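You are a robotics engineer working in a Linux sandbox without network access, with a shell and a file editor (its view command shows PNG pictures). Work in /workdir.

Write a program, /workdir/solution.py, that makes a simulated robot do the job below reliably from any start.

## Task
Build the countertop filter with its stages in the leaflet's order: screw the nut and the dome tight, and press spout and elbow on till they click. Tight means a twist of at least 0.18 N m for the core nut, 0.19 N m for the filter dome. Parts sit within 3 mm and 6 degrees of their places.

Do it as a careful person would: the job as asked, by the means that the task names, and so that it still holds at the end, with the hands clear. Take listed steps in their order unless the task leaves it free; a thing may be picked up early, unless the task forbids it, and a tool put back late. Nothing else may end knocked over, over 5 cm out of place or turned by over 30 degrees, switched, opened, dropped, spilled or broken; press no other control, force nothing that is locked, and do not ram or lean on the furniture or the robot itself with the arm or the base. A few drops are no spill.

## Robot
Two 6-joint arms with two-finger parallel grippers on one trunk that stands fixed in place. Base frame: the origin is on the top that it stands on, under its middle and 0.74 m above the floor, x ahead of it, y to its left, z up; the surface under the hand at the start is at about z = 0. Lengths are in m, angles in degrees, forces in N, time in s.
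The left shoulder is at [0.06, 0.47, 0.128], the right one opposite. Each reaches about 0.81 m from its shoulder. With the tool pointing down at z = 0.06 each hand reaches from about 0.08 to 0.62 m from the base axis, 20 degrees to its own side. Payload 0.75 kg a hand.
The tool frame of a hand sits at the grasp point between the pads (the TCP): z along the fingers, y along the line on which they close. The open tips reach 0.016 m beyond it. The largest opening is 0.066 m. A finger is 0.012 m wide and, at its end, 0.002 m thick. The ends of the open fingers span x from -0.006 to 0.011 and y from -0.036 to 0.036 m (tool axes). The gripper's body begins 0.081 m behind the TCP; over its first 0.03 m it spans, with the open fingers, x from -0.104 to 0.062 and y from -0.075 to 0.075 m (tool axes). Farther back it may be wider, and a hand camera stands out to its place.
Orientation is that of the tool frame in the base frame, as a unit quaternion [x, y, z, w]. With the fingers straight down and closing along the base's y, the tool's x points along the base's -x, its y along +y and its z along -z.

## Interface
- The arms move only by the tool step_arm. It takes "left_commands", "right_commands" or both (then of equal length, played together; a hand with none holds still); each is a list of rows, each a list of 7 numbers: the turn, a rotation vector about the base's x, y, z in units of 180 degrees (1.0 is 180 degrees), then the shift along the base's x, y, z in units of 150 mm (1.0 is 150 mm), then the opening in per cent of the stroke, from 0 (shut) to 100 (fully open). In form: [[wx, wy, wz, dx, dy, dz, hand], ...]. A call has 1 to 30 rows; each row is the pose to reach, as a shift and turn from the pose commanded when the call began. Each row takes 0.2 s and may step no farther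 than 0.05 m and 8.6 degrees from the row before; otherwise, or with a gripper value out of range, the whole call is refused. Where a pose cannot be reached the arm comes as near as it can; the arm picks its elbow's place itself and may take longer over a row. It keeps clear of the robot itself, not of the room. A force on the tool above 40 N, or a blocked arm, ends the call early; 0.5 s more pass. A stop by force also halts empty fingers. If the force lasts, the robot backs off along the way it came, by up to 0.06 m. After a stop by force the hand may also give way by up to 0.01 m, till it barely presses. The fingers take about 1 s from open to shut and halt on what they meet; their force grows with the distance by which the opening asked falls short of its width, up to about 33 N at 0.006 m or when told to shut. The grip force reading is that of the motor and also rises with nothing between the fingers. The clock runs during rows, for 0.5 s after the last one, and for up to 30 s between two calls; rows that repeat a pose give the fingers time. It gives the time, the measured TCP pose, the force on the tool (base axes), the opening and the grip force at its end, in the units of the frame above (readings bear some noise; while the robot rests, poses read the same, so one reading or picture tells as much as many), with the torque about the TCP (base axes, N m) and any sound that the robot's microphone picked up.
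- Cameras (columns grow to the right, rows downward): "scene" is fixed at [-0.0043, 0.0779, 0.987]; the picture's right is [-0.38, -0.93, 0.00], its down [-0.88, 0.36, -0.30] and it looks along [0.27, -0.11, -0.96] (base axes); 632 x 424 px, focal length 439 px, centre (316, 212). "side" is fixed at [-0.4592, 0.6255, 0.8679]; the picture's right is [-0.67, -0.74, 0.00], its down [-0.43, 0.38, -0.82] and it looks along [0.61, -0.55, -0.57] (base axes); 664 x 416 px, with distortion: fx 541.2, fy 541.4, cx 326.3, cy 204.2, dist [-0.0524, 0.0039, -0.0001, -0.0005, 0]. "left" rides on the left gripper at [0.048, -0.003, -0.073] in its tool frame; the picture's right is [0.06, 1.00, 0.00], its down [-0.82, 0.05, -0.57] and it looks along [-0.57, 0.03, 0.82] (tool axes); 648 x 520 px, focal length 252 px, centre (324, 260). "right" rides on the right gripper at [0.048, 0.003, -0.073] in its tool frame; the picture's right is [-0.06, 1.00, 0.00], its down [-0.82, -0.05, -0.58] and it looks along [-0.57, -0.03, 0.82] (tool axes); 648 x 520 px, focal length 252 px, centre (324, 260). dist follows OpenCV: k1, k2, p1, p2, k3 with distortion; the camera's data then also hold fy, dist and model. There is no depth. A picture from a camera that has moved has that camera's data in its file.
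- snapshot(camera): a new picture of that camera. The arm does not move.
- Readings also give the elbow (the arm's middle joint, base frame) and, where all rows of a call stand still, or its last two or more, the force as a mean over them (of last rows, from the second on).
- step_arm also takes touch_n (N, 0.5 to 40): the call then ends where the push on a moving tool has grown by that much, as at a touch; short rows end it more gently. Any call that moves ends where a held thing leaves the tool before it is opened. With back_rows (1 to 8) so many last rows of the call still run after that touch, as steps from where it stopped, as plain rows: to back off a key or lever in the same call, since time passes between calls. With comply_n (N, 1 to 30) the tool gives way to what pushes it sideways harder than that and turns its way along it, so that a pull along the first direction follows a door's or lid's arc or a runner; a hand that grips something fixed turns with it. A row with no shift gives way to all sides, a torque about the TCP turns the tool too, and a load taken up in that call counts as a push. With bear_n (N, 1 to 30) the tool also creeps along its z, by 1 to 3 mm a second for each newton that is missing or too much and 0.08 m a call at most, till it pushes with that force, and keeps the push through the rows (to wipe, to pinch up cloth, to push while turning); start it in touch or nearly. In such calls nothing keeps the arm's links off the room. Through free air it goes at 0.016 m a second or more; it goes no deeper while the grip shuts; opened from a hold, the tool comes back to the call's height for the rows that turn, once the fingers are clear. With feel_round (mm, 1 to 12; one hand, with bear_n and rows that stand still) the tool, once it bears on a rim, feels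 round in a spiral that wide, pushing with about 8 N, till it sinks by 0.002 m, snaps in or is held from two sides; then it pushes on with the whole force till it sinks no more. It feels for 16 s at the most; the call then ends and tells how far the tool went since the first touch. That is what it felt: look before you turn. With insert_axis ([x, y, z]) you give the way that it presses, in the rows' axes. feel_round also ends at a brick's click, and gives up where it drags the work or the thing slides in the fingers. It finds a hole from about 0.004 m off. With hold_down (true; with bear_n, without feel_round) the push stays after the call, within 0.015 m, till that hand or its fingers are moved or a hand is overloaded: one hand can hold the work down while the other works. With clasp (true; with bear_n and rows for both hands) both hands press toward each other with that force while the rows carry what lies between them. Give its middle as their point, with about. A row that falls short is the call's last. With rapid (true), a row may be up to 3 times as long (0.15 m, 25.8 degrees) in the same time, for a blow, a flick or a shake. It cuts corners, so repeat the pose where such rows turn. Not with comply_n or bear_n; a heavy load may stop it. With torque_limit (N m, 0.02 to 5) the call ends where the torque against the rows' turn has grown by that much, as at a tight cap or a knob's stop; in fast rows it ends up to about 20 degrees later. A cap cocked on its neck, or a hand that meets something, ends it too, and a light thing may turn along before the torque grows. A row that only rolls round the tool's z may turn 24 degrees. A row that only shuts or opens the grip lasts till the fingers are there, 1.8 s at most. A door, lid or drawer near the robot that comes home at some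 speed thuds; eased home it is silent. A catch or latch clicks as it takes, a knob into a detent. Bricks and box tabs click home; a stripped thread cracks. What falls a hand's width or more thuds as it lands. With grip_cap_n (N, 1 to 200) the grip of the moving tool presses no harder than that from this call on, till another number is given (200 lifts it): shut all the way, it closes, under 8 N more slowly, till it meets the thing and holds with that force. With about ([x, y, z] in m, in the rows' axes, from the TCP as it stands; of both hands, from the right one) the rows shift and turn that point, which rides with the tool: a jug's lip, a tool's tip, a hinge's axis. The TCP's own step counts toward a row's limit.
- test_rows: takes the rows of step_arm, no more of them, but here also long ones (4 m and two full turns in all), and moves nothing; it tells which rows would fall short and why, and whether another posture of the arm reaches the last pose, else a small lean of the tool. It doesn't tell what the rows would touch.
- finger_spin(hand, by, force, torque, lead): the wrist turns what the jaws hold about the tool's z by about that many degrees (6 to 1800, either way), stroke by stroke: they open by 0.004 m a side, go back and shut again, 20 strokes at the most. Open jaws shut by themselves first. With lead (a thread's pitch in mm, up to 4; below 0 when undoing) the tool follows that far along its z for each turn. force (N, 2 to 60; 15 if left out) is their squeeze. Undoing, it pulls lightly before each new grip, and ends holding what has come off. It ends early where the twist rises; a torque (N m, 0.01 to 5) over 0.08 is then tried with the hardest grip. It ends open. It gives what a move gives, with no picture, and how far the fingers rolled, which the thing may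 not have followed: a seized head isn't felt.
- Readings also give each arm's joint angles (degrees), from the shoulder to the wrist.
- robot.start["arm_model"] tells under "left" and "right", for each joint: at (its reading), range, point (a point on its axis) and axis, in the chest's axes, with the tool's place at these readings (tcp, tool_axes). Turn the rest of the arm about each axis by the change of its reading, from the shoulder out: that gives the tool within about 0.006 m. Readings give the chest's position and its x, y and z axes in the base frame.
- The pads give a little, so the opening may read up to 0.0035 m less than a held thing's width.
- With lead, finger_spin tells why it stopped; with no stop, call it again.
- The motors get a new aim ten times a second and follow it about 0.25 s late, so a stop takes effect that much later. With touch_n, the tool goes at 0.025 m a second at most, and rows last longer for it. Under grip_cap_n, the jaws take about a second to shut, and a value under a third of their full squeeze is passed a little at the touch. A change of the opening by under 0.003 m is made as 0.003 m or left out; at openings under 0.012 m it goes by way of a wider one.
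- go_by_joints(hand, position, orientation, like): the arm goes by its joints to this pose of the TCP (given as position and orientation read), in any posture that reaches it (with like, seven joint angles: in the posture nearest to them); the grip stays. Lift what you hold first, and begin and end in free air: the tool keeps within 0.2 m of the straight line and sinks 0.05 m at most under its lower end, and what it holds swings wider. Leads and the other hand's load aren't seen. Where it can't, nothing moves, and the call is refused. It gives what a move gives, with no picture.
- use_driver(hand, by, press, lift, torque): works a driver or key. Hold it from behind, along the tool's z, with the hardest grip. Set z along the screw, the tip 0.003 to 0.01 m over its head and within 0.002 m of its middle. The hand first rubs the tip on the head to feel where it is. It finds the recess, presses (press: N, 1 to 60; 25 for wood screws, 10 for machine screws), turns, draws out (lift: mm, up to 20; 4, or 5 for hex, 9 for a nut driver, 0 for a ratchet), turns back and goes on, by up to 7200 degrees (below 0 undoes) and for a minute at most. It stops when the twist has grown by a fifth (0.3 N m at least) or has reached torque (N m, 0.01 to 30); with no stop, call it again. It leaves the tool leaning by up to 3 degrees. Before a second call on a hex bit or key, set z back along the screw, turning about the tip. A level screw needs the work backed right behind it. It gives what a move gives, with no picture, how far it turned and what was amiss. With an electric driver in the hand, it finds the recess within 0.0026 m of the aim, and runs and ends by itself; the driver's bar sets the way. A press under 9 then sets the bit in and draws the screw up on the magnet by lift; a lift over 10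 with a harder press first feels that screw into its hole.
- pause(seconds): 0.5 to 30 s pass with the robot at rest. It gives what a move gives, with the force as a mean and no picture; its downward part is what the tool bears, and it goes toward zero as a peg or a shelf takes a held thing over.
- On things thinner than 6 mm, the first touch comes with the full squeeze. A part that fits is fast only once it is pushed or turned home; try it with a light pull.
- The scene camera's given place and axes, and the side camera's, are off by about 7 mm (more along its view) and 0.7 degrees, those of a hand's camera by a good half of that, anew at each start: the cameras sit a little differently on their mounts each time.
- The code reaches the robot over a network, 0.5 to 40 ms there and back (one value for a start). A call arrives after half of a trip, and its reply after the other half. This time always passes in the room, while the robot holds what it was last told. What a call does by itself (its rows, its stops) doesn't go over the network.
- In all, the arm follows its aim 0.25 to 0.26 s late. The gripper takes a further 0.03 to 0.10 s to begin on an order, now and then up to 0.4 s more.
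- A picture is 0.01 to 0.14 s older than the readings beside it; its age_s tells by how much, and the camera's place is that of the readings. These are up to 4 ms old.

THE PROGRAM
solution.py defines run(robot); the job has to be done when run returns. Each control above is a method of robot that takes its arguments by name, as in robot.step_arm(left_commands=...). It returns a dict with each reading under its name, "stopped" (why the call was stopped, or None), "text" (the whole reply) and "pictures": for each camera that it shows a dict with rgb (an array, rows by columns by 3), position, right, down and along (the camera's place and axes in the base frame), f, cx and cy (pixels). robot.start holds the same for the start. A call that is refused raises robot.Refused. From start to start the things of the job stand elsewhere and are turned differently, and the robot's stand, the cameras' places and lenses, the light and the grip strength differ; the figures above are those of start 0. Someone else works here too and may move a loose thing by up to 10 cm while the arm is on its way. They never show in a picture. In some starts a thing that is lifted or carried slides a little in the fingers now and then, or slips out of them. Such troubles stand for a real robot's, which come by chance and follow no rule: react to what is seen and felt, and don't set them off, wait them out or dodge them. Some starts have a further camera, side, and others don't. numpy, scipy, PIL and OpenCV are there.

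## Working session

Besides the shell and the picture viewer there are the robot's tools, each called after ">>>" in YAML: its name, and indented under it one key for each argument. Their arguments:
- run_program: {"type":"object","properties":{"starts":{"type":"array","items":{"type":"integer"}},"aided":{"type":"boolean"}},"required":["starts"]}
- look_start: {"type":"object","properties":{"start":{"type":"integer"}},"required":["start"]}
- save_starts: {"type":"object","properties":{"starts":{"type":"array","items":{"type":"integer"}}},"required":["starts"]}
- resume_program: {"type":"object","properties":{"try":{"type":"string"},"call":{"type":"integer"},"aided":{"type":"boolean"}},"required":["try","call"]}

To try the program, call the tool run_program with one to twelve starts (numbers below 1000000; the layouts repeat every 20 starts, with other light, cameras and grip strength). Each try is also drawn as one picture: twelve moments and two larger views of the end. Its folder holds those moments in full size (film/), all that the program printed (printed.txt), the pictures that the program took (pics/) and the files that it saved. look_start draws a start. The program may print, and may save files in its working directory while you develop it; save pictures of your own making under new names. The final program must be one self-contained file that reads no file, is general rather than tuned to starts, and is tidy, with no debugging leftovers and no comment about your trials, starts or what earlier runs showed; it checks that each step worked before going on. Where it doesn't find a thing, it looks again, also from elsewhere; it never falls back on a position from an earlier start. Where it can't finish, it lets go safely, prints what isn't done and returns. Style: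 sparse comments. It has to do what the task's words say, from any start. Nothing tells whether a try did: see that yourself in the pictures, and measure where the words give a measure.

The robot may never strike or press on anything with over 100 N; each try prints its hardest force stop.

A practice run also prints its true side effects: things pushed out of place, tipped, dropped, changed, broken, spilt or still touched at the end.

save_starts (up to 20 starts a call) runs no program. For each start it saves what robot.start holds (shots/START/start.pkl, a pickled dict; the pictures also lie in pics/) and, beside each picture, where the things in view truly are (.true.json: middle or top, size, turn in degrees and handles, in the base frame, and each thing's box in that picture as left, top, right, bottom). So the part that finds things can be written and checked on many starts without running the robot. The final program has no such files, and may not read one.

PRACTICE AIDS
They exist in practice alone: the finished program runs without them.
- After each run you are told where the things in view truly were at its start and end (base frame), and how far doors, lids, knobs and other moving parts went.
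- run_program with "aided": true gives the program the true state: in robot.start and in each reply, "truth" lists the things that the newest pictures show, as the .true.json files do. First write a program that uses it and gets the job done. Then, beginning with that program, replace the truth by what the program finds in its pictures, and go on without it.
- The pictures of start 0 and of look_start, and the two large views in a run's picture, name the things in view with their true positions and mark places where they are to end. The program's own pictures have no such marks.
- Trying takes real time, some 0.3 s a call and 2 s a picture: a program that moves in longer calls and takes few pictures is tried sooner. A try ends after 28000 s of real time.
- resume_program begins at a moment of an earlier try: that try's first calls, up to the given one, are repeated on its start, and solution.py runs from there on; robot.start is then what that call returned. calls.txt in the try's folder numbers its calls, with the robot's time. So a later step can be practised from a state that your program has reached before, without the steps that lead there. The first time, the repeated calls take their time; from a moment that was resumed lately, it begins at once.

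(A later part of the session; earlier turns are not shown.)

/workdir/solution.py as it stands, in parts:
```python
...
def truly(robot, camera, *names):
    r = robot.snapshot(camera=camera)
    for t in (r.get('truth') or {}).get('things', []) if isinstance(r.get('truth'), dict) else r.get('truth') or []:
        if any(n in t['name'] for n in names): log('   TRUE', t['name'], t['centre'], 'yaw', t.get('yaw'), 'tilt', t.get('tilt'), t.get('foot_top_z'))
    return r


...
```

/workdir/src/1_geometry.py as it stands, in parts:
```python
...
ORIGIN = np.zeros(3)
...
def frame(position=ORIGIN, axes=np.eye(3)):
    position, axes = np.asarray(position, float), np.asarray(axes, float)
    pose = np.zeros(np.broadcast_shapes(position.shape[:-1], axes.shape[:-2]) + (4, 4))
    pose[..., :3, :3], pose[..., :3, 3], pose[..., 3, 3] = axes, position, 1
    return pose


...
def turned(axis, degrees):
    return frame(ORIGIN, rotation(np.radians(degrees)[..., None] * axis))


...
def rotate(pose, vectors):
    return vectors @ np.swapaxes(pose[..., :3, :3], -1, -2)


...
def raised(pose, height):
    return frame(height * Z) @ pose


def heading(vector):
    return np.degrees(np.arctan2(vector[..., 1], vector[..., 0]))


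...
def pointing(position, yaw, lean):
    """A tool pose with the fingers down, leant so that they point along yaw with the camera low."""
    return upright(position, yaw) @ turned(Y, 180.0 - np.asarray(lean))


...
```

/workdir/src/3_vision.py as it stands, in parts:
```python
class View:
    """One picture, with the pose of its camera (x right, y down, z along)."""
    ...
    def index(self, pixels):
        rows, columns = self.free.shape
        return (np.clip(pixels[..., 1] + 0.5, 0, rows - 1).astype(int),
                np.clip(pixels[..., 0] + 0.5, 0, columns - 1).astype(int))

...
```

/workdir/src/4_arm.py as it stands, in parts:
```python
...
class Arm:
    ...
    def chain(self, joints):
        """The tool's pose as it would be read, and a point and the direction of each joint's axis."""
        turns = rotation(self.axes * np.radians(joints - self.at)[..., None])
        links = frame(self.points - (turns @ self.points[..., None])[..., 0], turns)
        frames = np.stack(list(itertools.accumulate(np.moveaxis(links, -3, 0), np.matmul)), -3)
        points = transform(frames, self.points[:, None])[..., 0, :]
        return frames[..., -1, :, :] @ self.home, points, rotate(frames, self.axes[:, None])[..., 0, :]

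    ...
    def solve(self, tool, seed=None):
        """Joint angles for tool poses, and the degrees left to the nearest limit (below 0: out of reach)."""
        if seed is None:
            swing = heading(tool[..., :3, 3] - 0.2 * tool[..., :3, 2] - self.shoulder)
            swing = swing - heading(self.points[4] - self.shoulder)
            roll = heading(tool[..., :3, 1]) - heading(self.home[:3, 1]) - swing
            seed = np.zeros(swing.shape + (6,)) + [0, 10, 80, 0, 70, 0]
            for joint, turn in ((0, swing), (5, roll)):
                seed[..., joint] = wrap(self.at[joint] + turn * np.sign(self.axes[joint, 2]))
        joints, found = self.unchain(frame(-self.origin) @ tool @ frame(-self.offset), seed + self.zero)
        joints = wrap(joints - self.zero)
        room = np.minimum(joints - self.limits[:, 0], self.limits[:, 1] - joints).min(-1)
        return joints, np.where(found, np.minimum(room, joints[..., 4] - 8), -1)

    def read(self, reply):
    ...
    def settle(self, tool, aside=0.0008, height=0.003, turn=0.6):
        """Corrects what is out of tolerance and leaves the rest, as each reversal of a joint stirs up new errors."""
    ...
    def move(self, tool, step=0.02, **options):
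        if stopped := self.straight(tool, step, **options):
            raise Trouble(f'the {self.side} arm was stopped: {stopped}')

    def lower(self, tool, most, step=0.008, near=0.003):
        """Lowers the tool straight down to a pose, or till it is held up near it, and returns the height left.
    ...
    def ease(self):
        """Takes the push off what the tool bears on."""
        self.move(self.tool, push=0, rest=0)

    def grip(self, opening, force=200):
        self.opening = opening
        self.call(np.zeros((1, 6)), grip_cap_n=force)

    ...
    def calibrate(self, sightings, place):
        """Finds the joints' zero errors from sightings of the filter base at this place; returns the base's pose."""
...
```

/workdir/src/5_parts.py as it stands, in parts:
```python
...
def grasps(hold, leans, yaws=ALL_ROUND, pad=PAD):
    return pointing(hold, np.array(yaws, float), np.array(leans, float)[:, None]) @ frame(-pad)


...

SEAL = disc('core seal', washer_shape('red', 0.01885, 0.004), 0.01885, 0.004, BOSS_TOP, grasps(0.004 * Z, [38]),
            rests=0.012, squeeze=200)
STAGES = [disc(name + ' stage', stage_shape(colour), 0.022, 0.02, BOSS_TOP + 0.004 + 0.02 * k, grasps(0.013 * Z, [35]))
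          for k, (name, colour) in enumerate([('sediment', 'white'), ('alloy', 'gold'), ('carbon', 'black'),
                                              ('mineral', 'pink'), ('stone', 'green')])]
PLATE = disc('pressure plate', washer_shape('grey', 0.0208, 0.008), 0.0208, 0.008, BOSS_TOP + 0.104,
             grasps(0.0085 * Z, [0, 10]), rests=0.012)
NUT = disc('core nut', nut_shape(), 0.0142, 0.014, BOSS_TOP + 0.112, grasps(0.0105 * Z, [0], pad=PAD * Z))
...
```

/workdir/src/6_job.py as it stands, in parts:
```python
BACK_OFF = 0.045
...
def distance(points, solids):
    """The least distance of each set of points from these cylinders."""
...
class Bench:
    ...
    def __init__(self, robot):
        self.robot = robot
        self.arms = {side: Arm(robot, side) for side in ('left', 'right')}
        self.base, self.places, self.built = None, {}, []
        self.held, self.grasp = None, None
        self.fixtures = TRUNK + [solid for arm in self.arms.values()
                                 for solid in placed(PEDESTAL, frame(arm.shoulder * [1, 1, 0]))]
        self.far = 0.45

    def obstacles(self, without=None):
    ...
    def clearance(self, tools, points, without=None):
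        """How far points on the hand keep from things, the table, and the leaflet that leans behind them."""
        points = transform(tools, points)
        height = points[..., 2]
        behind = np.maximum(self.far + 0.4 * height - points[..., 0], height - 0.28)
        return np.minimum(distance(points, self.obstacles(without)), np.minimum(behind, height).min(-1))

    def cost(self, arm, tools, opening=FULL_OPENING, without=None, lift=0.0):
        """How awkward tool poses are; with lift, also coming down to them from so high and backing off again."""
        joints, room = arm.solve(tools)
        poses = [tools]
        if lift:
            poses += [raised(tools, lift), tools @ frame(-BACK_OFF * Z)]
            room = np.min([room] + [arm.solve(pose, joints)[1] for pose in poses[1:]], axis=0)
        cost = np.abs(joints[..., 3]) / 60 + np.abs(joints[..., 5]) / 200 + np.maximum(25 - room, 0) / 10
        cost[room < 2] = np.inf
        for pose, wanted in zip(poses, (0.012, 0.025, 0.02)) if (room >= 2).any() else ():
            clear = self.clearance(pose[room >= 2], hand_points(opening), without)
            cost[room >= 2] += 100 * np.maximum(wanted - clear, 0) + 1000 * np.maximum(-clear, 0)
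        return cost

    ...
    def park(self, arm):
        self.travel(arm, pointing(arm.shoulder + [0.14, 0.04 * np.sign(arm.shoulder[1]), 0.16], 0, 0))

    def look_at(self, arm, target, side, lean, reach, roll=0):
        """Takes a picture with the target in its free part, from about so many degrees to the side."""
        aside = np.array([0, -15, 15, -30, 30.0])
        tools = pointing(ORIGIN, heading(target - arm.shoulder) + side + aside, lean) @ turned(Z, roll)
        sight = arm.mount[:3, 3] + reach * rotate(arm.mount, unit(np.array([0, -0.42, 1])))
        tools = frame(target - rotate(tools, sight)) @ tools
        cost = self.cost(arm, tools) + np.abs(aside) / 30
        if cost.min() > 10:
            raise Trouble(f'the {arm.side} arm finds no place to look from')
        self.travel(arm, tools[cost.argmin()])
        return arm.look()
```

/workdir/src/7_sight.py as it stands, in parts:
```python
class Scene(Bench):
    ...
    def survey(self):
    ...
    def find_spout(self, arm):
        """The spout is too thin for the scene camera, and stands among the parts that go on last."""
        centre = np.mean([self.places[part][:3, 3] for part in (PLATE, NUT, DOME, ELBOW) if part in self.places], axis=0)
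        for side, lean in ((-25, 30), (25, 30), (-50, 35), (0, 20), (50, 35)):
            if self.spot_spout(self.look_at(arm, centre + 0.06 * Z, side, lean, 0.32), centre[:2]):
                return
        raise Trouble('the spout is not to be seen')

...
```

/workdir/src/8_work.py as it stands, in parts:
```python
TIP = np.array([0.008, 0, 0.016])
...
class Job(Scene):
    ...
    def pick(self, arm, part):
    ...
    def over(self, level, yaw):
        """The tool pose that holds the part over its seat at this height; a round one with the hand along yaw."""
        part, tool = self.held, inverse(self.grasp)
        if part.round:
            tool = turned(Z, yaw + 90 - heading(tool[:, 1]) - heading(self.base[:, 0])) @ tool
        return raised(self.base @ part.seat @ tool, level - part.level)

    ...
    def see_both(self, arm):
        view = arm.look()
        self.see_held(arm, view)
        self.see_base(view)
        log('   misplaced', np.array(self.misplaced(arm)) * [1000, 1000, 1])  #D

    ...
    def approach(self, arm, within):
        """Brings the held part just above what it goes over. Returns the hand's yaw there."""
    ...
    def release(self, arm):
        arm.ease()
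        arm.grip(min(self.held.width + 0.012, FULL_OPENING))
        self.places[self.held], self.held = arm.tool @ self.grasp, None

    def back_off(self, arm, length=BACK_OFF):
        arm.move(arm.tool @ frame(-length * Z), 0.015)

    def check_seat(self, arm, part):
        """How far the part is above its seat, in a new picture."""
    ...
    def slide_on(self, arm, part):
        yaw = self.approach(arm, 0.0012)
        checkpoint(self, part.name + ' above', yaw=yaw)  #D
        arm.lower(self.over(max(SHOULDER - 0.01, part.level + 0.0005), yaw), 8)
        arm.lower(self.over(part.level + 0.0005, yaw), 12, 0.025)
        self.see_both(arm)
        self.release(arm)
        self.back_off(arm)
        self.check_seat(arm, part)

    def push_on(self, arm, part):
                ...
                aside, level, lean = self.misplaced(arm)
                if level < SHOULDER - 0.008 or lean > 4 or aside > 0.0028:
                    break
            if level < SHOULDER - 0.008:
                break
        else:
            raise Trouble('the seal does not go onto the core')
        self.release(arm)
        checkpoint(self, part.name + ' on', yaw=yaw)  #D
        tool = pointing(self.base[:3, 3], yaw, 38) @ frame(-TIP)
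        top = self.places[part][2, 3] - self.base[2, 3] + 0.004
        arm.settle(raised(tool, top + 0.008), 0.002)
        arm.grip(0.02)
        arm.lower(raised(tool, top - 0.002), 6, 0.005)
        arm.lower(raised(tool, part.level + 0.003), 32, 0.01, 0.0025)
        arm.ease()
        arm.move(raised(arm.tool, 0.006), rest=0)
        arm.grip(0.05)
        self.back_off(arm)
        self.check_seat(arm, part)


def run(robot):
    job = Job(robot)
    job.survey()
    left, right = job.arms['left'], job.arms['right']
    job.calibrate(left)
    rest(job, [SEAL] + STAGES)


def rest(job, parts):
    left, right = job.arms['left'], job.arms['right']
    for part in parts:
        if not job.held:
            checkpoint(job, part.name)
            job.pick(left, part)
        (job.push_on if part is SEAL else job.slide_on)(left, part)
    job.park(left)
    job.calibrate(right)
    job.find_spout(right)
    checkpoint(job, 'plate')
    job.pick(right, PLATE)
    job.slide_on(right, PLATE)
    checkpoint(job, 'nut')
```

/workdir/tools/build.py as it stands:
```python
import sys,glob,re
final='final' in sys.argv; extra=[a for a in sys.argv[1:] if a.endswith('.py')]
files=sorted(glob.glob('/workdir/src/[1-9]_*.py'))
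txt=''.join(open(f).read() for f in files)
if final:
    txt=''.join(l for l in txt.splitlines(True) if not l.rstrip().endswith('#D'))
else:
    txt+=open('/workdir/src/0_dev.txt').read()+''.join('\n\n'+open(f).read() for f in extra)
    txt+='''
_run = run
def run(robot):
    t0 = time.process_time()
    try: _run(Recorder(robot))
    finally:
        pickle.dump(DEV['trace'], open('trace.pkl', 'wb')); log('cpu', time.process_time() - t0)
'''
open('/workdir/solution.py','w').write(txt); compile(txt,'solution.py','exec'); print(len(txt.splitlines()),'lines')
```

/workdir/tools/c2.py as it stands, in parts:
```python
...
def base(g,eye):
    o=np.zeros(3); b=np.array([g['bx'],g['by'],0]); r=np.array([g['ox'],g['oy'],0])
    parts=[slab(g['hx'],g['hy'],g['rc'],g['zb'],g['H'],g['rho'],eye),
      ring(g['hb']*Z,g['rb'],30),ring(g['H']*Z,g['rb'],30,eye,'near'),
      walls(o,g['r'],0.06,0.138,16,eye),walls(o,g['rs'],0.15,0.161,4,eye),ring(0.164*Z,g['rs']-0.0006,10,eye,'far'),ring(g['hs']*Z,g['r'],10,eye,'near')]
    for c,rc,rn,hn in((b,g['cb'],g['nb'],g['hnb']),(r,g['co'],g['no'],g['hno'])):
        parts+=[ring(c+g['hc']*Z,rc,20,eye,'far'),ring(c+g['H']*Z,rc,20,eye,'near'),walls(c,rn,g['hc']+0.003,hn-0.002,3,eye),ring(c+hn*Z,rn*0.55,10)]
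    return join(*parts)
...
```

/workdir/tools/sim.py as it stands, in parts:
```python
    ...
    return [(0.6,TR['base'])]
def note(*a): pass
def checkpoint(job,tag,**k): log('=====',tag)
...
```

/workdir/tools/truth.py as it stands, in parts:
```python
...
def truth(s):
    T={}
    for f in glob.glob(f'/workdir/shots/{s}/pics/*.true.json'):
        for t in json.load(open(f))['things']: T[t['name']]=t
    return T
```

View /workdir/v/a.png

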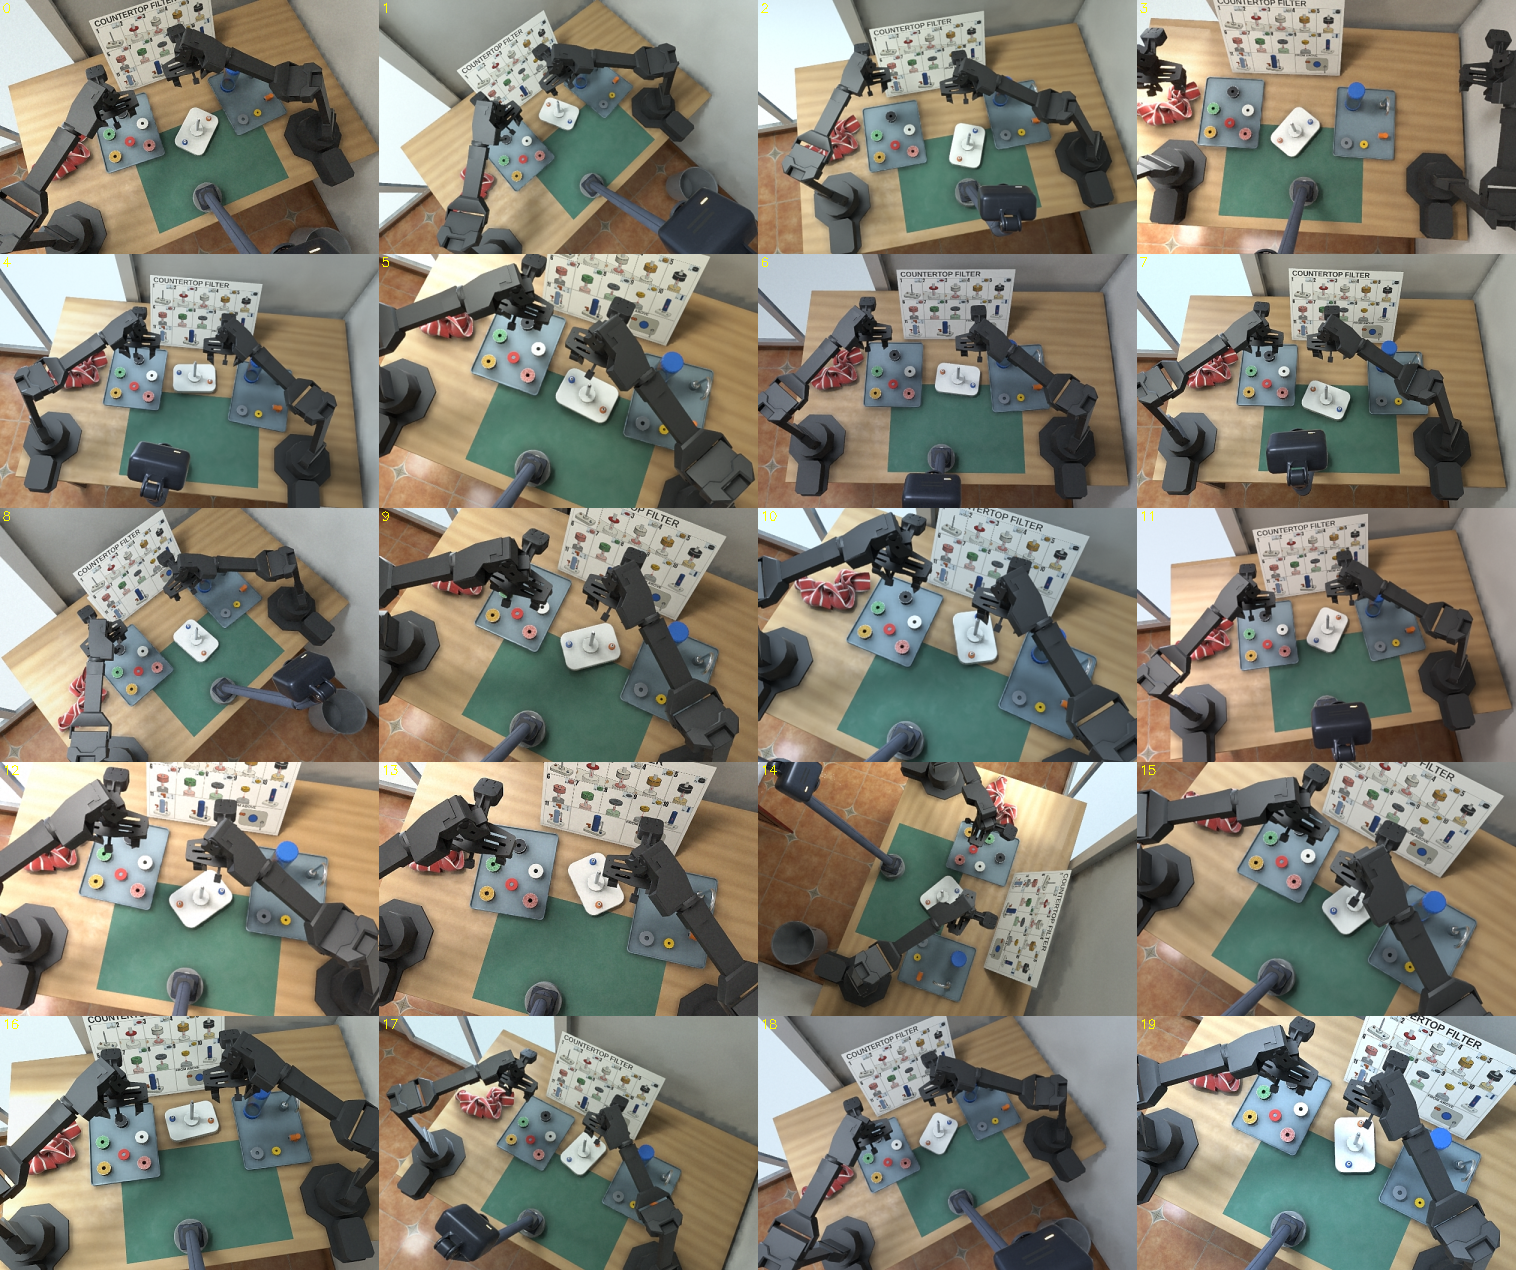

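```bash
cd /workdir; cat tools/truth.py; cat > /tmp/a.py <<'E'
exec(open('/workdir/tools/dev.py').read())
for s in range(20):
    T=truth(s)
    print(s,[ (n[:9],T[n]['centre'][:2],T[n].get('yaw')) for n in T if any(k in n for k in ('leaflet','tray','towel'))])
def ground(s,px):
    st=pickle.load(open('/workdir/shots/%d/start.pkl'%s,'rb')); v=View(st['pictures']['scene'])
    d=rotate(v.place,np.r_[(np.array(px)/0.6-v.centre)/v.focal,1]); return v.place[:3,3]-d*v.place[2,3]/d[2]
print(0,ground(0,(290,22)),ground(0,(378,140)))
print(3,ground(3,(1445-1137,40)),ground(3,(1470-1137,235)))
print(4,ground(4,(347,318-254)),ground(4,(362,490-254)))
print(6,ground(6,(1100-758,290-254)),ground(6,(1133-758,470-254)))
print(7,ground(7,(1478-1137,290-254)),ground(7,(1506-1137,480-254)))
print(2,ground(2,(1085-758,35)),ground(2,(1128-758,180)))
print(11,ground(11,(1465-1137,530-508)),ground(11,(1515-1137,670-508)))
print(18,ground(18,(1020-758,1022-1016)),ground(18,(1106-758,1145-1016)))
E
python3 /tmp/a.py
```

```text
import json,glob
def truth(s):
    T={}
    for f in glob.glob(f'/workdir/shots/{s}/pics/*.true.json'):
        for t in json.load(open(f))['things']: T[t['name']]=t
    return T
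0 [('stage tra', [0.342, 0.186], -93.0), ('counterto', [0.595, -0.055], -90.0), ('dome tray', [0.304, -0.304], -87.0), ('red tea t', [0.336, 0.425], None)]
1 [('stage tra', [0.33, 0.145], -90.0), ('counterto', [0.587, -0.102], -91.0), ('dome tray', [0.32, -0.357], -85.0), ('red tea t', [0.336, 0.375], None)]
2 [('stage tra', [0.28, 0.245], -90.0), ('counterto', [0.546, 0.043], -90.0), ('red tea t', [0.286, 0.475], None), ('dome tray', [0.28, -0.255], -90.0)]
3 [('stage tra', [0.28, 0.295], -90.0), ('red tea t', [0.286, 0.525], None), ('dome tray', [0.265, -0.21], -91.0), ('counterto', [0.54, 0.104], -89.0)]
4 [('stage tra', [0.343, 0.195], -91.0), ('dome tray', [0.312, -0.314], -97.0), ('counterto', [0.595, -0.055], -90.0), ('red tea t', [0.336, 0.425], None)]
5 [('stage tra', [0.331, 0.187], -89.0), ('counterto', [0.586, -0.035], -88.0), ('red tea t', [0.336, 0.425], None), ('dome tray', [0.324, -0.31], -85.0)]
6 [('stage tra', [0.33, 0.195], -90.0), ('red tea t', [0.336, 0.425], None), ('dome tray', [0.319, -0.298], -86.0), ('counterto', [0.58, -0.047], -89.0)]
7 [('stage tra', [0.33, 0.195], -90.0), ('red tea t', [0.336, 0.425], None), ('counterto', [0.581, -0.103], -91.0), ('dome tray', [0.306, -0.317], -89.0)]
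8 [('stage tra', [0.33, 0.195], -90.0), ('red tea t', [0.336, 0.425], None), ('counterto', [0.595, -0.055], -90.0), ('dome tray', [0.314, -0.307], -93.0)]
9 [('counterto', [0.595, -0.055], -90.0), ('stage tra', [0.343, 0.199], -89.0), ('dome tray', [0.33, -0.311], -89.0), ('red tea t', [0.336, 0.425], None)]
10 [('stage tra', [0.33, 0.195], -90.0), ('dome tray', [0.32, -0.319], -92.0), ('counterto', [0.592, -0.049], -89.0), ('red tea t', [0.336, 0.425], None)]
11 [('stage tra', [0.33, 0.195], -90.0), ('dome tray', [0.304, -0.296], -85.0), ('counterto', [0.583, -0.032], -88.0), ('red tea t', [0.336, 0.425], None)]
12 [('stage tra', [0.338, 0.244], -93.0), ('dome tray', [0.317, -0.264], -90.0), ('counterto', [0.595, -0.005], -90.0), ('red tea t', [0.336, 0.475], None)]
13 [('dome tray', [0.328, -0.298], -88.0), ('stage tra', [0.337, 0.188], -84.0), ('counterto', [0.595, -0.055], -90.0), ('red tea t', [0.336, 0.425], None)]
14 [('stage tra', [0.343, 0.192], -89.0), ('counterto', [0.595, -0.055], -90.0), ('dome tray', [0.316, -0.316], -89.0), ('red tea t', [0.336, 0.425], None)]
15 [('stage tra', [0.337, 0.176], -86.0), ('counterto', [0.595, -0.055], -90.0), ('dome tray', [0.3, -0.307], -90.0), ('red tea t', [0.336, 0.425], None)]
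16 [('stage tra', [0.332, 0.183], -90.0), ('dome tray', [0.314, -0.318], -90.0), ('counterto', [0.59, 0.018], -89.0), ('red tea t', [0.336, 0.425], None)]
17 [('stage tra', [0.332, 0.174], -91.0), ('red tea t', [0.336, 0.425], None), ('dome tray', [0.33, -0.305], -90.0), ('counterto', [0.589, 0.012], -91.0)]
18 [('stage tra', [0.33, 0.195], -90.0), ('counterto', [0.595, -0.055], -90.0), ('dome tray', [0.322, -0.307], -93.0), ('red tea t', [0.336, 0.425], None)]
19 [('stage tra', [0.33, 0.195], -90.0), ('counterto', [0.573, -0.159], -92.0), ('dome tray', [0.317, -0.313], -91.0), ('red tea t', [0.336, 0.425], None)]
0 [ 0.56 -0.64  0.  ] [-0.05 -0.69  0.  ]
3 [ 0.62 -0.51  0.  ] [-0.12 -0.57  0.  ]
4 [ 0.71 -0.69  0.  ] [-0.02 -0.67  0.  ]
6 [ 0.71 -0.68  0.  ] [-0.04 -0.72  0.  ]
7 [ 0.79 -0.71 -0.  ] [-0.05 -0.68  0.  ]
2 [ 0.56 -0.64  0.  ] [-0.09 -0.61  0.  ]
11 [ 0.7  -0.71  0.  ] [ 0.05 -0.73  0.  ]
18 [ 0.66 -0.68  0.  ] [-0.06 -0.67  0.  ]
```

```bash
cd /workdir; python3 - <<'E'
import re
def sub(f,a,b):
    t=open(f).read(); assert t.count(a)==1,(f,a,t.count(a)); open(f,'w').write(t.replace(a,b))
sub('src/4_arm.py',"""        return joints, np.where(found, np.minimum(room, joints[..., 4] - 8), -1)""",
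"""        folded_back = np.abs(self.chain(joints)[1][..., 2, 1]) - abs(self.shoulder[1]) > 0.05
        return joints, np.where(found & ~folded_back, np.minimum(room, joints[..., 4] - 8), -1)""")
sub('src/6_job.py',"""        \"\"\"How far points on the hand keep from things, the table, and the leaflet that leans behind them.\"\"\"""",
"""        \"\"\"How far points on the hand keep from things, the table, its sides and the leaflet that leans behind.\"\"\"""")
sub('src/6_job.py',"""        return np.minimum(distance(points, self.obstacles(without)), np.minimum(behind, height).min(-1))""",
"""        room = np.min([behind, height, self.beside - np.abs(points[..., 1])], axis=0)
        return np.minimum(distance(points, self.obstacles(without)), room.min(-1))""")
sub('src/6_job.py',"self.far = 0.45","self.far, self.beside = 0.45, self.arms['left'].shoulder[1] + 0.115")
sub('src/6_job.py',"[0.14, 0.04 * np.sign(arm.shoulder[1]), 0.16]","[0.14, -0.01 * np.sign(arm.shoulder[1]), 0.16]")
sub('src/5_parts.py',"grasps(0.004 * Z, [38])","grasps(0.0052 * Z + 0.0005 * X * 0, [38])")
sub('src/5_parts.py',"grasps(0.0052 * Z + 0.0005 * X * 0, [38])","grasps(0.005 * Z, [38])")
t=open('src/8_work.py').read()
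i=t.index("        self.release(arm)\n        checkpoint(self, part.name + ' on'")
t=t[:i]+'''        checkpoint(self, part.name + ' on', yaw=yaw)  #D
        arm.lower(self.over(part.level, yaw), 26, 0.015, 0.008)
        self.see_both(arm)
        truly(self.robot, 'left', 'seal', 'filter base')  #D
        self.release(arm)
        self.press_down(arm, part, yaw, 38, 26)
        self.check_seat(arm, part)
        truly(self.robot, 'left', 'seal', 'filter base')  #D

    def press_down(self, arm, part, yaw, lean, force):
        """Presses on a disc with a fingertip on either side of the core."""
        tool = pointing(self.base[:3, 3], yaw, lean) @ frame(-TIP)
        top = self.places[part][2, 3] - self.base[2, 3] + part.height
        arm.settle(raised(tool, top + 0.008), 0.001)
        arm.grip(0.022)
        arm.lower(raised(tool, part.level + part.height - 0.004), force, 0.008, 0)
        arm.ease()
        arm.move(raised(arm.tool, 0.006), rest=0)
        arm.grip(0.05)
        self.back_off(arm)


def run(robot):
    job = Job(robot)
    job.survey()
    left, right = job.arms['left'], job.arms['right']
    job.calibrate(left)
    rest(job, [SEAL] + STAGES)


def rest(job, parts):
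    left, right = job.arms['left'], job.arms['right']
    for part in parts:
        if not job.held:
            checkpoint(job, part.name)
            job.pick(left, part)
        (job.push_on if part is SEAL else job.slide_on)(left, part)
    job.park(left)
    job.calibrate(right)
    job.find_spout(right)
    checkpoint(job, 'plate')
    job.pick(right, PLATE)
    job.slide_on(right, PLATE)
    checkpoint(job, 'nut')
    job.pick(right, NUT)
    yaw = job.approach(right, 0.001)
    checkpoint(job, 'nut above', yaw=yaw)
'''
open('src/8_work.py','w').write(t)
E
sed -i 's/^def note(\*a): pass/def note(*a): pass\ndef truly(*a): pass/' tools/sim.py; python3 tools/sim.py 0 1 2 3 19 2>&1 | cut -c1-250; python3 tools/build.py; python3 tools/u3.py 2>&1 | tail -22 | cut -c1-200
```

```text
Traceback (most recent call last):
  File "/workdir/src/8_work.py", line 17, in pick
    self.inspect(arm, part)
    ~~~~~~~~~~~~^^^^^^^^^^^
  File "/workdir/src/7_sight.py", line 98, in inspect
    view = self.look_at(arm, target + part.height / 3 * Z, 0, 15, 0.27 + part.height / 4)
  File "/workdir/src/6_job.py", line 119, in look_at
    raise Trouble(f'the {arm.side} arm finds no place to look from')
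Trouble: the right arm finds no place to look from
0 calls 147 t 290 cpu 6 tight [] plans 5.42 2.60 2.61 2.24 2.12 2.15 []
Traceback (most recent call last):
  File "/workdir/src/8_work.py", line 17, in pick
    self.inspect(arm, part)
    ~~~~~~~~~~~~^^^^^^^^^^^
  File "/workdir/src/7_sight.py", line 98, in inspect
    view = self.look_at(arm, target + part.height / 3 * Z, 0, 15, 0.27 + part.height / 4)
  File "/workdir/src/6_job.py", line 119, in look_at
    raise Trouble(f'the {arm.side} arm finds no place to look from')
Trouble: the right arm finds no place to look from
1 calls 144 t 276 cpu 5 tight [] plans 4.60 1.91 2.08 2.10 2.05 2.03 []
Traceback (most recent call last):
  File "/workdir/src/8_work.py", line 17, in pick
    self.inspect(arm, part)
    ~~~~~~~~~~~~^^^^^^^^^^^
  File "/workdir/src/7_sight.py", line 98, in inspect
    view = self.look_at(arm, target + part.height / 3 * Z, 0, 15, 0.27 + part.height / 4)
  File "/workdir/src/6_job.py", line 119, in look_at
    raise Trouble(f'the {arm.side} arm finds no place to look from')
Trouble: the left arm finds no place to look from
2 calls 9 t 29 cpu 0 tight [] plans  []
Traceback (most recent call last):
  File "/workdir/src/8_work.py", line 17, in pick
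    self.inspect(arm, part)
    ~~~~~~~~~~~~^^^^^^^^^^^
  File "/workdir/src/7_sight.py", line 98, in inspect
    view = self.look_at(arm, target + part.height / 3 * Z, 0, 15, 0.27 + part.height / 4)
  File "/workdir/src/6_job.py", line 119, in look_at
    raise Trouble(f'the {arm.side} arm finds no place to look from')
Trouble: the left arm finds no place to look from
3 calls 9 t 24 cpu 0 tight [] plans  []
Traceback (most recent call last):
  File "/workdir/src/8_work.py", line 17, in pick
    self.inspect(arm, part)
    ~~~~~~~~~~~~^^^^^^^^^^^
  File "/workdir/src/7_sight.py", line 98, in inspect
    view = self.look_at(arm, target + part.height / 3 * Z, 0, 15, 0.27 + part.height / 4)
  File "/workdir/src/6_job.py", line 119, in look_at
    raise Trouble(f'the {arm.side} arm finds no place to look from')
Trouble: the left arm finds no place to look from
19 calls 61 t 115 cpu 2 tight [] plans 5.30 2.27 []
1255 lines
32
Traceback (most recent call last):
  File "/workdir/tools/u3.py", line 42, in <module>
    a=cost(job,arm,pose@G,w+0.016,part,0.05); b=cost(job,arm,job.base@part.seat@G,w+0.01,part,0.025)
  File "/workdir/tools/u3.py", line 8, in cost
    if (room>2).any(): clear[room > 2] = job.clearance(tools[room > 2], opening, without)
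                                         ~~~~~~~~~~~~~^^^^^^^^^^^^^^^^^^^^^^^^^^^^^^^^^^^
  File "/workdir/src/6_job.py", line 55, in clearance
    points = transform(tools, points)
  File "/workdir/src/1_geometry.py", line 50, in transform
    return rotate(pose, points) + (pose[..., None, :3, 3] if np.ndim(points) > 1 else pose[..., :3, 3])
           ~~~~~~^^^^^^^^^^^^^^
  File "/workdir/src/1_geometry.py", line 46, in rotate
    return vectors @ np.swapaxes(pose[..., :3, :3], -1, -2)
           ~~~~~~~~^~~~~~~~~~~~~~~~~~~~~~~~~~~~~~~~~~~~~~~~
ValueError: matmul: Input operand 0 does not have enough dimensions (has 0, gufunc core with signature (n?,k),(k,m?)->(n?,m?) requires 1)
```

```bash
cd /workdir; cat > tools/ed.py <<'E'
def sub(f,a,b):
    f='/workdir/src/'+[x for x in __import__('os').listdir('/workdir/src') if x.startswith(str(f))][0]
    t=open(f).read(); assert t.count(a)==1,(f,a[:80],t.count(a)); open(f,'w').write(t.replace(a,b))
E
python3 - <<'E'
exec(open('/workdir/tools/ed.py').read())
sub(6,"""        aside = np.array([0, -15, 15, -30, 30.0])
        tools = pointing(ORIGIN, heading(target - arm.shoulder) + side + aside, lean) @ turned(Z, roll)
""","""        aside, steeper = np.mgrid[-60:61:15, 0:31:10].reshape(2, -1)
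        tools = pointing(ORIGIN, heading(target - arm.shoulder) + side + aside, lean - steeper) @ turned(Z, roll)
""")
sub(6,"np.abs(aside) / 30","np.abs(aside) / 30 + steeper / 15")
E
python3 tools/sim.py 2>&1 | cut -c1-250; python3 tools/build.py
```

```text
0 calls 172 t 327 cpu 7 tight [] plans 5.42 2.60 2.61 2.24 2.12 2.15 0.77 1.57 []
1 calls 170 t 316 cpu 6 tight [] plans 4.60 1.91 2.08 2.10 2.05 2.03 0.76 1.66 []
2 calls 173 t 326 cpu 7 tight [' 61 -0.9'] plans 5.62 2.80 2.97 2.67 2.33 2.25 0.78 1.54 []
3 calls 175 t 338 cpu 8 tight [] plans 5.71 2.99 3.22 2.94 2.75 2.37 0.79 inf []
4 calls 179 t 332 cpu 6 tight [] plans 5.22 2.33 2.27 2.18 2.14 2.16 0.79 2.14 []
5 calls 172 t 325 cpu 6 tight [] plans 5.31 2.54 2.46 2.18 2.14 2.15 0.76 1.59 []
6 calls 170 t 320 cpu 7 tight [] plans 5.31 2.37 2.30 2.12 2.08 2.10 0.76 1.59 []
7 calls 173 t 330 cpu 7 tight [] plans 5.49 2.76 2.80 2.46 2.10 2.09 0.75 1.55 []
8 calls 171 t 323 cpu 7 tight [] plans 5.39 2.59 2.62 2.25 2.10 2.12 0.77 1.54 []
9 calls 171 t 326 cpu 8 tight [] plans 5.28 2.49 2.41 2.20 2.16 2.17 0.74 1.57 []
10 calls 173 t 324 cpu 6 tight [] plans 5.07 1.90 2.10 2.06 2.03 2.05 0.84 1.87 []
11 calls 171 t 323 cpu 7 tight [] plans 5.33 2.49 2.41 2.12 2.08 2.10 0.75 1.56 []
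12 calls 171 t 329 cpu 7 tight [] plans 5.59 2.76 2.95 2.60 2.27 2.11 0.76 1.68 []
13 calls 170 t 321 cpu 6 tight [] plans 5.17 2.04 2.11 2.06 2.03 2.07 0.82 1.87 []
14 calls 171 t 324 cpu 7 tight [] plans 5.41 2.70 2.61 2.25 2.05 2.06 0.75 1.53 []
15 calls 171 t 322 cpu 7 tight [] plans 5.20 2.23 2.22 2.18 2.14 2.15 0.76 1.53 []
16 calls 172 t 323 cpu 6 tight [] plans 5.16 2.01 2.21 2.16 2.13 2.14 0.84 2.18 []
17 calls 171 t 323 cpu 6 tight [] plans 5.27 2.44 2.35 2.16 2.13 2.13 0.81 1.92 []
18 calls 172 t 326 cpu 7 tight [] plans 5.34 2.45 2.37 2.10 2.07 2.09 0.78 1.55 []
19 calls 172 t 324 cpu 7 tight [] plans 5.30 2.27 2.20 2.09 2.06 2.08 0.77 1.56 []
1255 lines
```

```bash
cd /workdir; python3 - <<'E'
exec(open('/workdir/tools/ed.py').read())
sub(6,"tools @ frame(-BACK_OFF * Z)]","tools @ frame(-min(BACK_OFF, lift) * Z)]")
E
python3 tools/sim.py 3 2>&1 | cut -c1-250; python3 tools/build.py
```

```text
3 calls 175 t 333 cpu 8 tight [] plans 5.71 2.99 3.22 2.94 2.75 2.37 0.79 2.58 []
1255 lines
```

>>> run_program:
  starts: [0,3]
  aided: true

```text
start 0: the program crashed; ended at 127 s after 82 calls; force stops 0; side effects: none; picture: runs/021_start0/film.png
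truly, at the start (base frame, m): filter base middle [0.24, -0.061, 0.082], turned 132.0 degrees; core seal middle [0.297, 0.189, 0.014], turned 87.0 degrees; sediment stage middle [0.344, 0.121, 0.014], turned 87.0 degrees; alloy stage middle [0.261, 0.256, 0.014], turned 87.0 degrees; carbon stage middle [0.417, 0.182, 0.014], turned 87.0 degrees; mineral stage middle [0.254, 0.126, 0.014], turned 87.0 degrees; stone stage middle [0.351, 0.251, 0.014], turned 87.0 degrees; pressure plate middle [0.216, -0.244, 0.016], turned 93.0 degrees; core nut middle [0.219, -0.309, 0.011], turned -87.0 degrees; filter dome middle [0.371, -0.251, 0.086], turned -87.0 degrees; spout middle [0.349, -0.362, 0.075], turned -87.0 degrees; inlet elbow middle [0.258, -0.373, 0.021], turned -87.0 degrees; stage tray middle [0.342, 0.186, 0.007], turned -93.0 degrees; countertop filter leaflet middle [0.595, -0.055, 0.133], turned -90.0 degrees; dome tray middle [0.304, -0.304, 0.016], turned -87.0 degrees; red tea towel middle [0.336, 0.425, 0.022], its own corners [[0.377, 0.407, 0.001], [0.431, 0.338, 0.044], [0.276, 0.401, 0.001], [0.337, 0.542, 0.001]], 21% lying open
truly, at the end (base frame, m): filter base middle [0.24, -0.061, 0.082], turned 132.0 degrees; core seal middle [0.24, -0.06, 0.04], turned -34.0 degrees; sediment stage middle [0.364, 0.194, 0.014], turned 81.0 degrees; alloy stage middle [0.261, 0.256, 0.014], turned 87.0 degrees; carbon stage middle [0.417, 0.182, 0.014], turned 87.0 degrees; mineral stage middle [0.254, 0.126, 0.014], turned 87.0 degrees; stone stage middle [0.351, 0.251, 0.014], turned 87.0 degrees; pressure plate middle [0.216, -0.244, 0.016], turned 93.0 degrees; core nut middle [0.219, -0.309, 0.011], turned -87.0 degrees; filter dome middle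 [0.371, -0.251, 0.086], turned -87.0 degrees; spout middle [0.349, -0.362, 0.075], turned -87.0 degrees; inlet elbow middle [0.258, -0.373, 0.021], turned -87.0 degrees; stage tray middle [0.342, 0.186, 0.007], turned -93.0 degrees; red tea towel middle [0.336, 0.425, 0.022], its own corners [[0.377, 0.407, 0.001], [0.431, 0.338, 0.044], [0.276, 0.401, 0.001], [0.337, 0.542, 0.001]], 21% lying open; countertop filter leaflet middle [0.595, -0.055, 0.133], turned -90.0 degrees; dome tray middle [0.304, -0.304, 0.016], turned -87.0 degrees
Traceback (most recent call last):
  File "solution.py", line 1253, in run
    try: _run(Recorder(robot))
         ~~~~^^^^^^^^^^^^^^^^^
  File "solution.py", line 1172, in run
    rest(job, [SEAL] + STAGES)
    ~~~~^^^^^^^^^^^^^^^^^^^^^^
  File "solution.py", line 1180, in rest
    job.pick(left, part)
    ~~~~~~~~^^^^^^^^^^^^
  File "solution.py", line 1046, in pick
    raise Trouble(f'the {part.name} is not where it was')
<run_path>.Trouble: the sediment stage is not where it was

start 3: the program crashed; ended at 72 s after 50 calls; force stops 0; side effects: cf base is still touched; picture: runs/021_start3/film.png
truly, at the start (base frame, m): filter base middle [0.214, 0.047, 0.082], turned -37.0 degrees; core seal middle [0.235, 0.295, 0.014], turned 90.0 degrees; sediment stage middle [0.285, 0.23, 0.014], turned 90.0 degrees; alloy stage middle [0.195, 0.36, 0.014], turned 90.0 degrees; carbon stage middle [0.355, 0.295, 0.014], turned 90.0 degrees; mineral stage middle [0.195, 0.23, 0.014], turned 90.0 degrees; stone stage middle [0.285, 0.36, 0.014], turned 90.0 degrees; pressure plate middle [0.182, -0.144, 0.016], turned 89.0 degrees; core nut middle [0.18, -0.209, 0.011], turned -91.0 degrees; filter dome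 middle [0.336, -0.161, 0.086], turned -91.0 degrees; spout middle [0.306, -0.271, 0.075], turned -91.0 degrees; inlet elbow middle [0.214, -0.275, 0.021], turned -91.0 degrees; stage tray middle [0.28, 0.295, 0.007], turned -90.0 degrees; red tea towel middle [0.286, 0.525, 0.022], its own corners [[0.327, 0.507, 0.001], [0.381, 0.438, 0.044], [0.226, 0.501, 0.001], [0.287, 0.642, 0.001]], 21% lying open; dome tray middle [0.265, -0.21, 0.016], turned -91.0 degrees; countertop filter leaflet middle [0.54, 0.104, 0.133], turned -89.0 degrees
truly, at the end (base frame, m): filter base middle [0.214, 0.047, 0.082], turned -37.0 degrees; core seal middle [0.265, 0.033, 0.026], turned -111.0 degrees; sediment stage middle [0.285, 0.23, 0.014], turned 90.0 degrees; alloy stage middle [0.195, 0.36, 0.014], turned 90.0 degrees; carbon stage middle [0.355, 0.295, 0.014], turned 90.0 degrees; mineral stage middle [0.195, 0.23, 0.014], turned 90.0 degrees; stone stage middle [0.285, 0.36, 0.014], turned 90.0 degrees; pressure plate middle [0.182, -0.144, 0.016], turned 89.0 degrees; core nut middle [0.18, -0.209, 0.011], turned -91.0 degrees; filter dome middle [0.336, -0.161, 0.086], turned -91.0 degrees; spout middle [0.306, -0.271, 0.075], turned -91.0 degrees; inlet elbow middle [0.214, -0.275, 0.021], turned -91.0 degrees; stage tray middle [0.28, 0.295, 0.007], turned -90.0 degrees; dome tray middle [0.265, -0.21, 0.016], turned -91.0 degrees; countertop filter leaflet middle [0.54, 0.104, 0.133], turned -89.0 degrees
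Traceback (most recent call last):
  File "solution.py", line 1253, in run
    try: _run(Recorder(robot))
         ~~~~^^^^^^^^^^^^^^^^^
  File "solution.py", line 1172, in run
    rest(job, [SEAL] + STAGES)
    ~~~~^^^^^^^^^^^^^^^^^^^^^^
  File "solution.py", line 1181, in rest
    (job.push_on if part is SEAL else job.slide_on)(left, part)
    ~~~~~~~~~~~~~~~~~~~~~~~~~~~~~~~~~~~~~~~~~~~~~~~^^^^^^^^^^^^
  File "solution.py", line 1134, in push_on
    self.centre(arm, SHOULDER + 0.005, yaw, 0.0006)
    ~~~~~~~~~~~^^^^^^^^^^^^^^^^^^^^^^^^^^^^^^^^^^^^
  File "solution.py", line 1080, in centre
    arm.settle(self.over(level, yaw), min(within, 0.0008), 0.002)
    ~~~~~~~~~~^^^^^^^^^^^^^^^^^^^^^^^^^^^^^^^^^^^^^^^^^^^^^^^^^^^
  File "solution.py", line 650, in settle
    self.move(nudge(self.tool, error * np.repeat(wrong, (3, 2, 1))), 0.012, rest=0)
    ~~~~~~~~~^^^^^^^^^^^^^^^^^^^^^^^^^^^^^^^^^^^^^^^^^^^^^^^^^^^^^^^^^^^^^^^^^^^^^^
  File "solution.py", line 655, in move
    raise Trouble(f'the {self.side} arm was stopped: {stopped}')
<run_path>.Trouble: the left arm was stopped: stopped in row 3 (left hand): the held thing left the tool; the commanded pose is now the measured one
```

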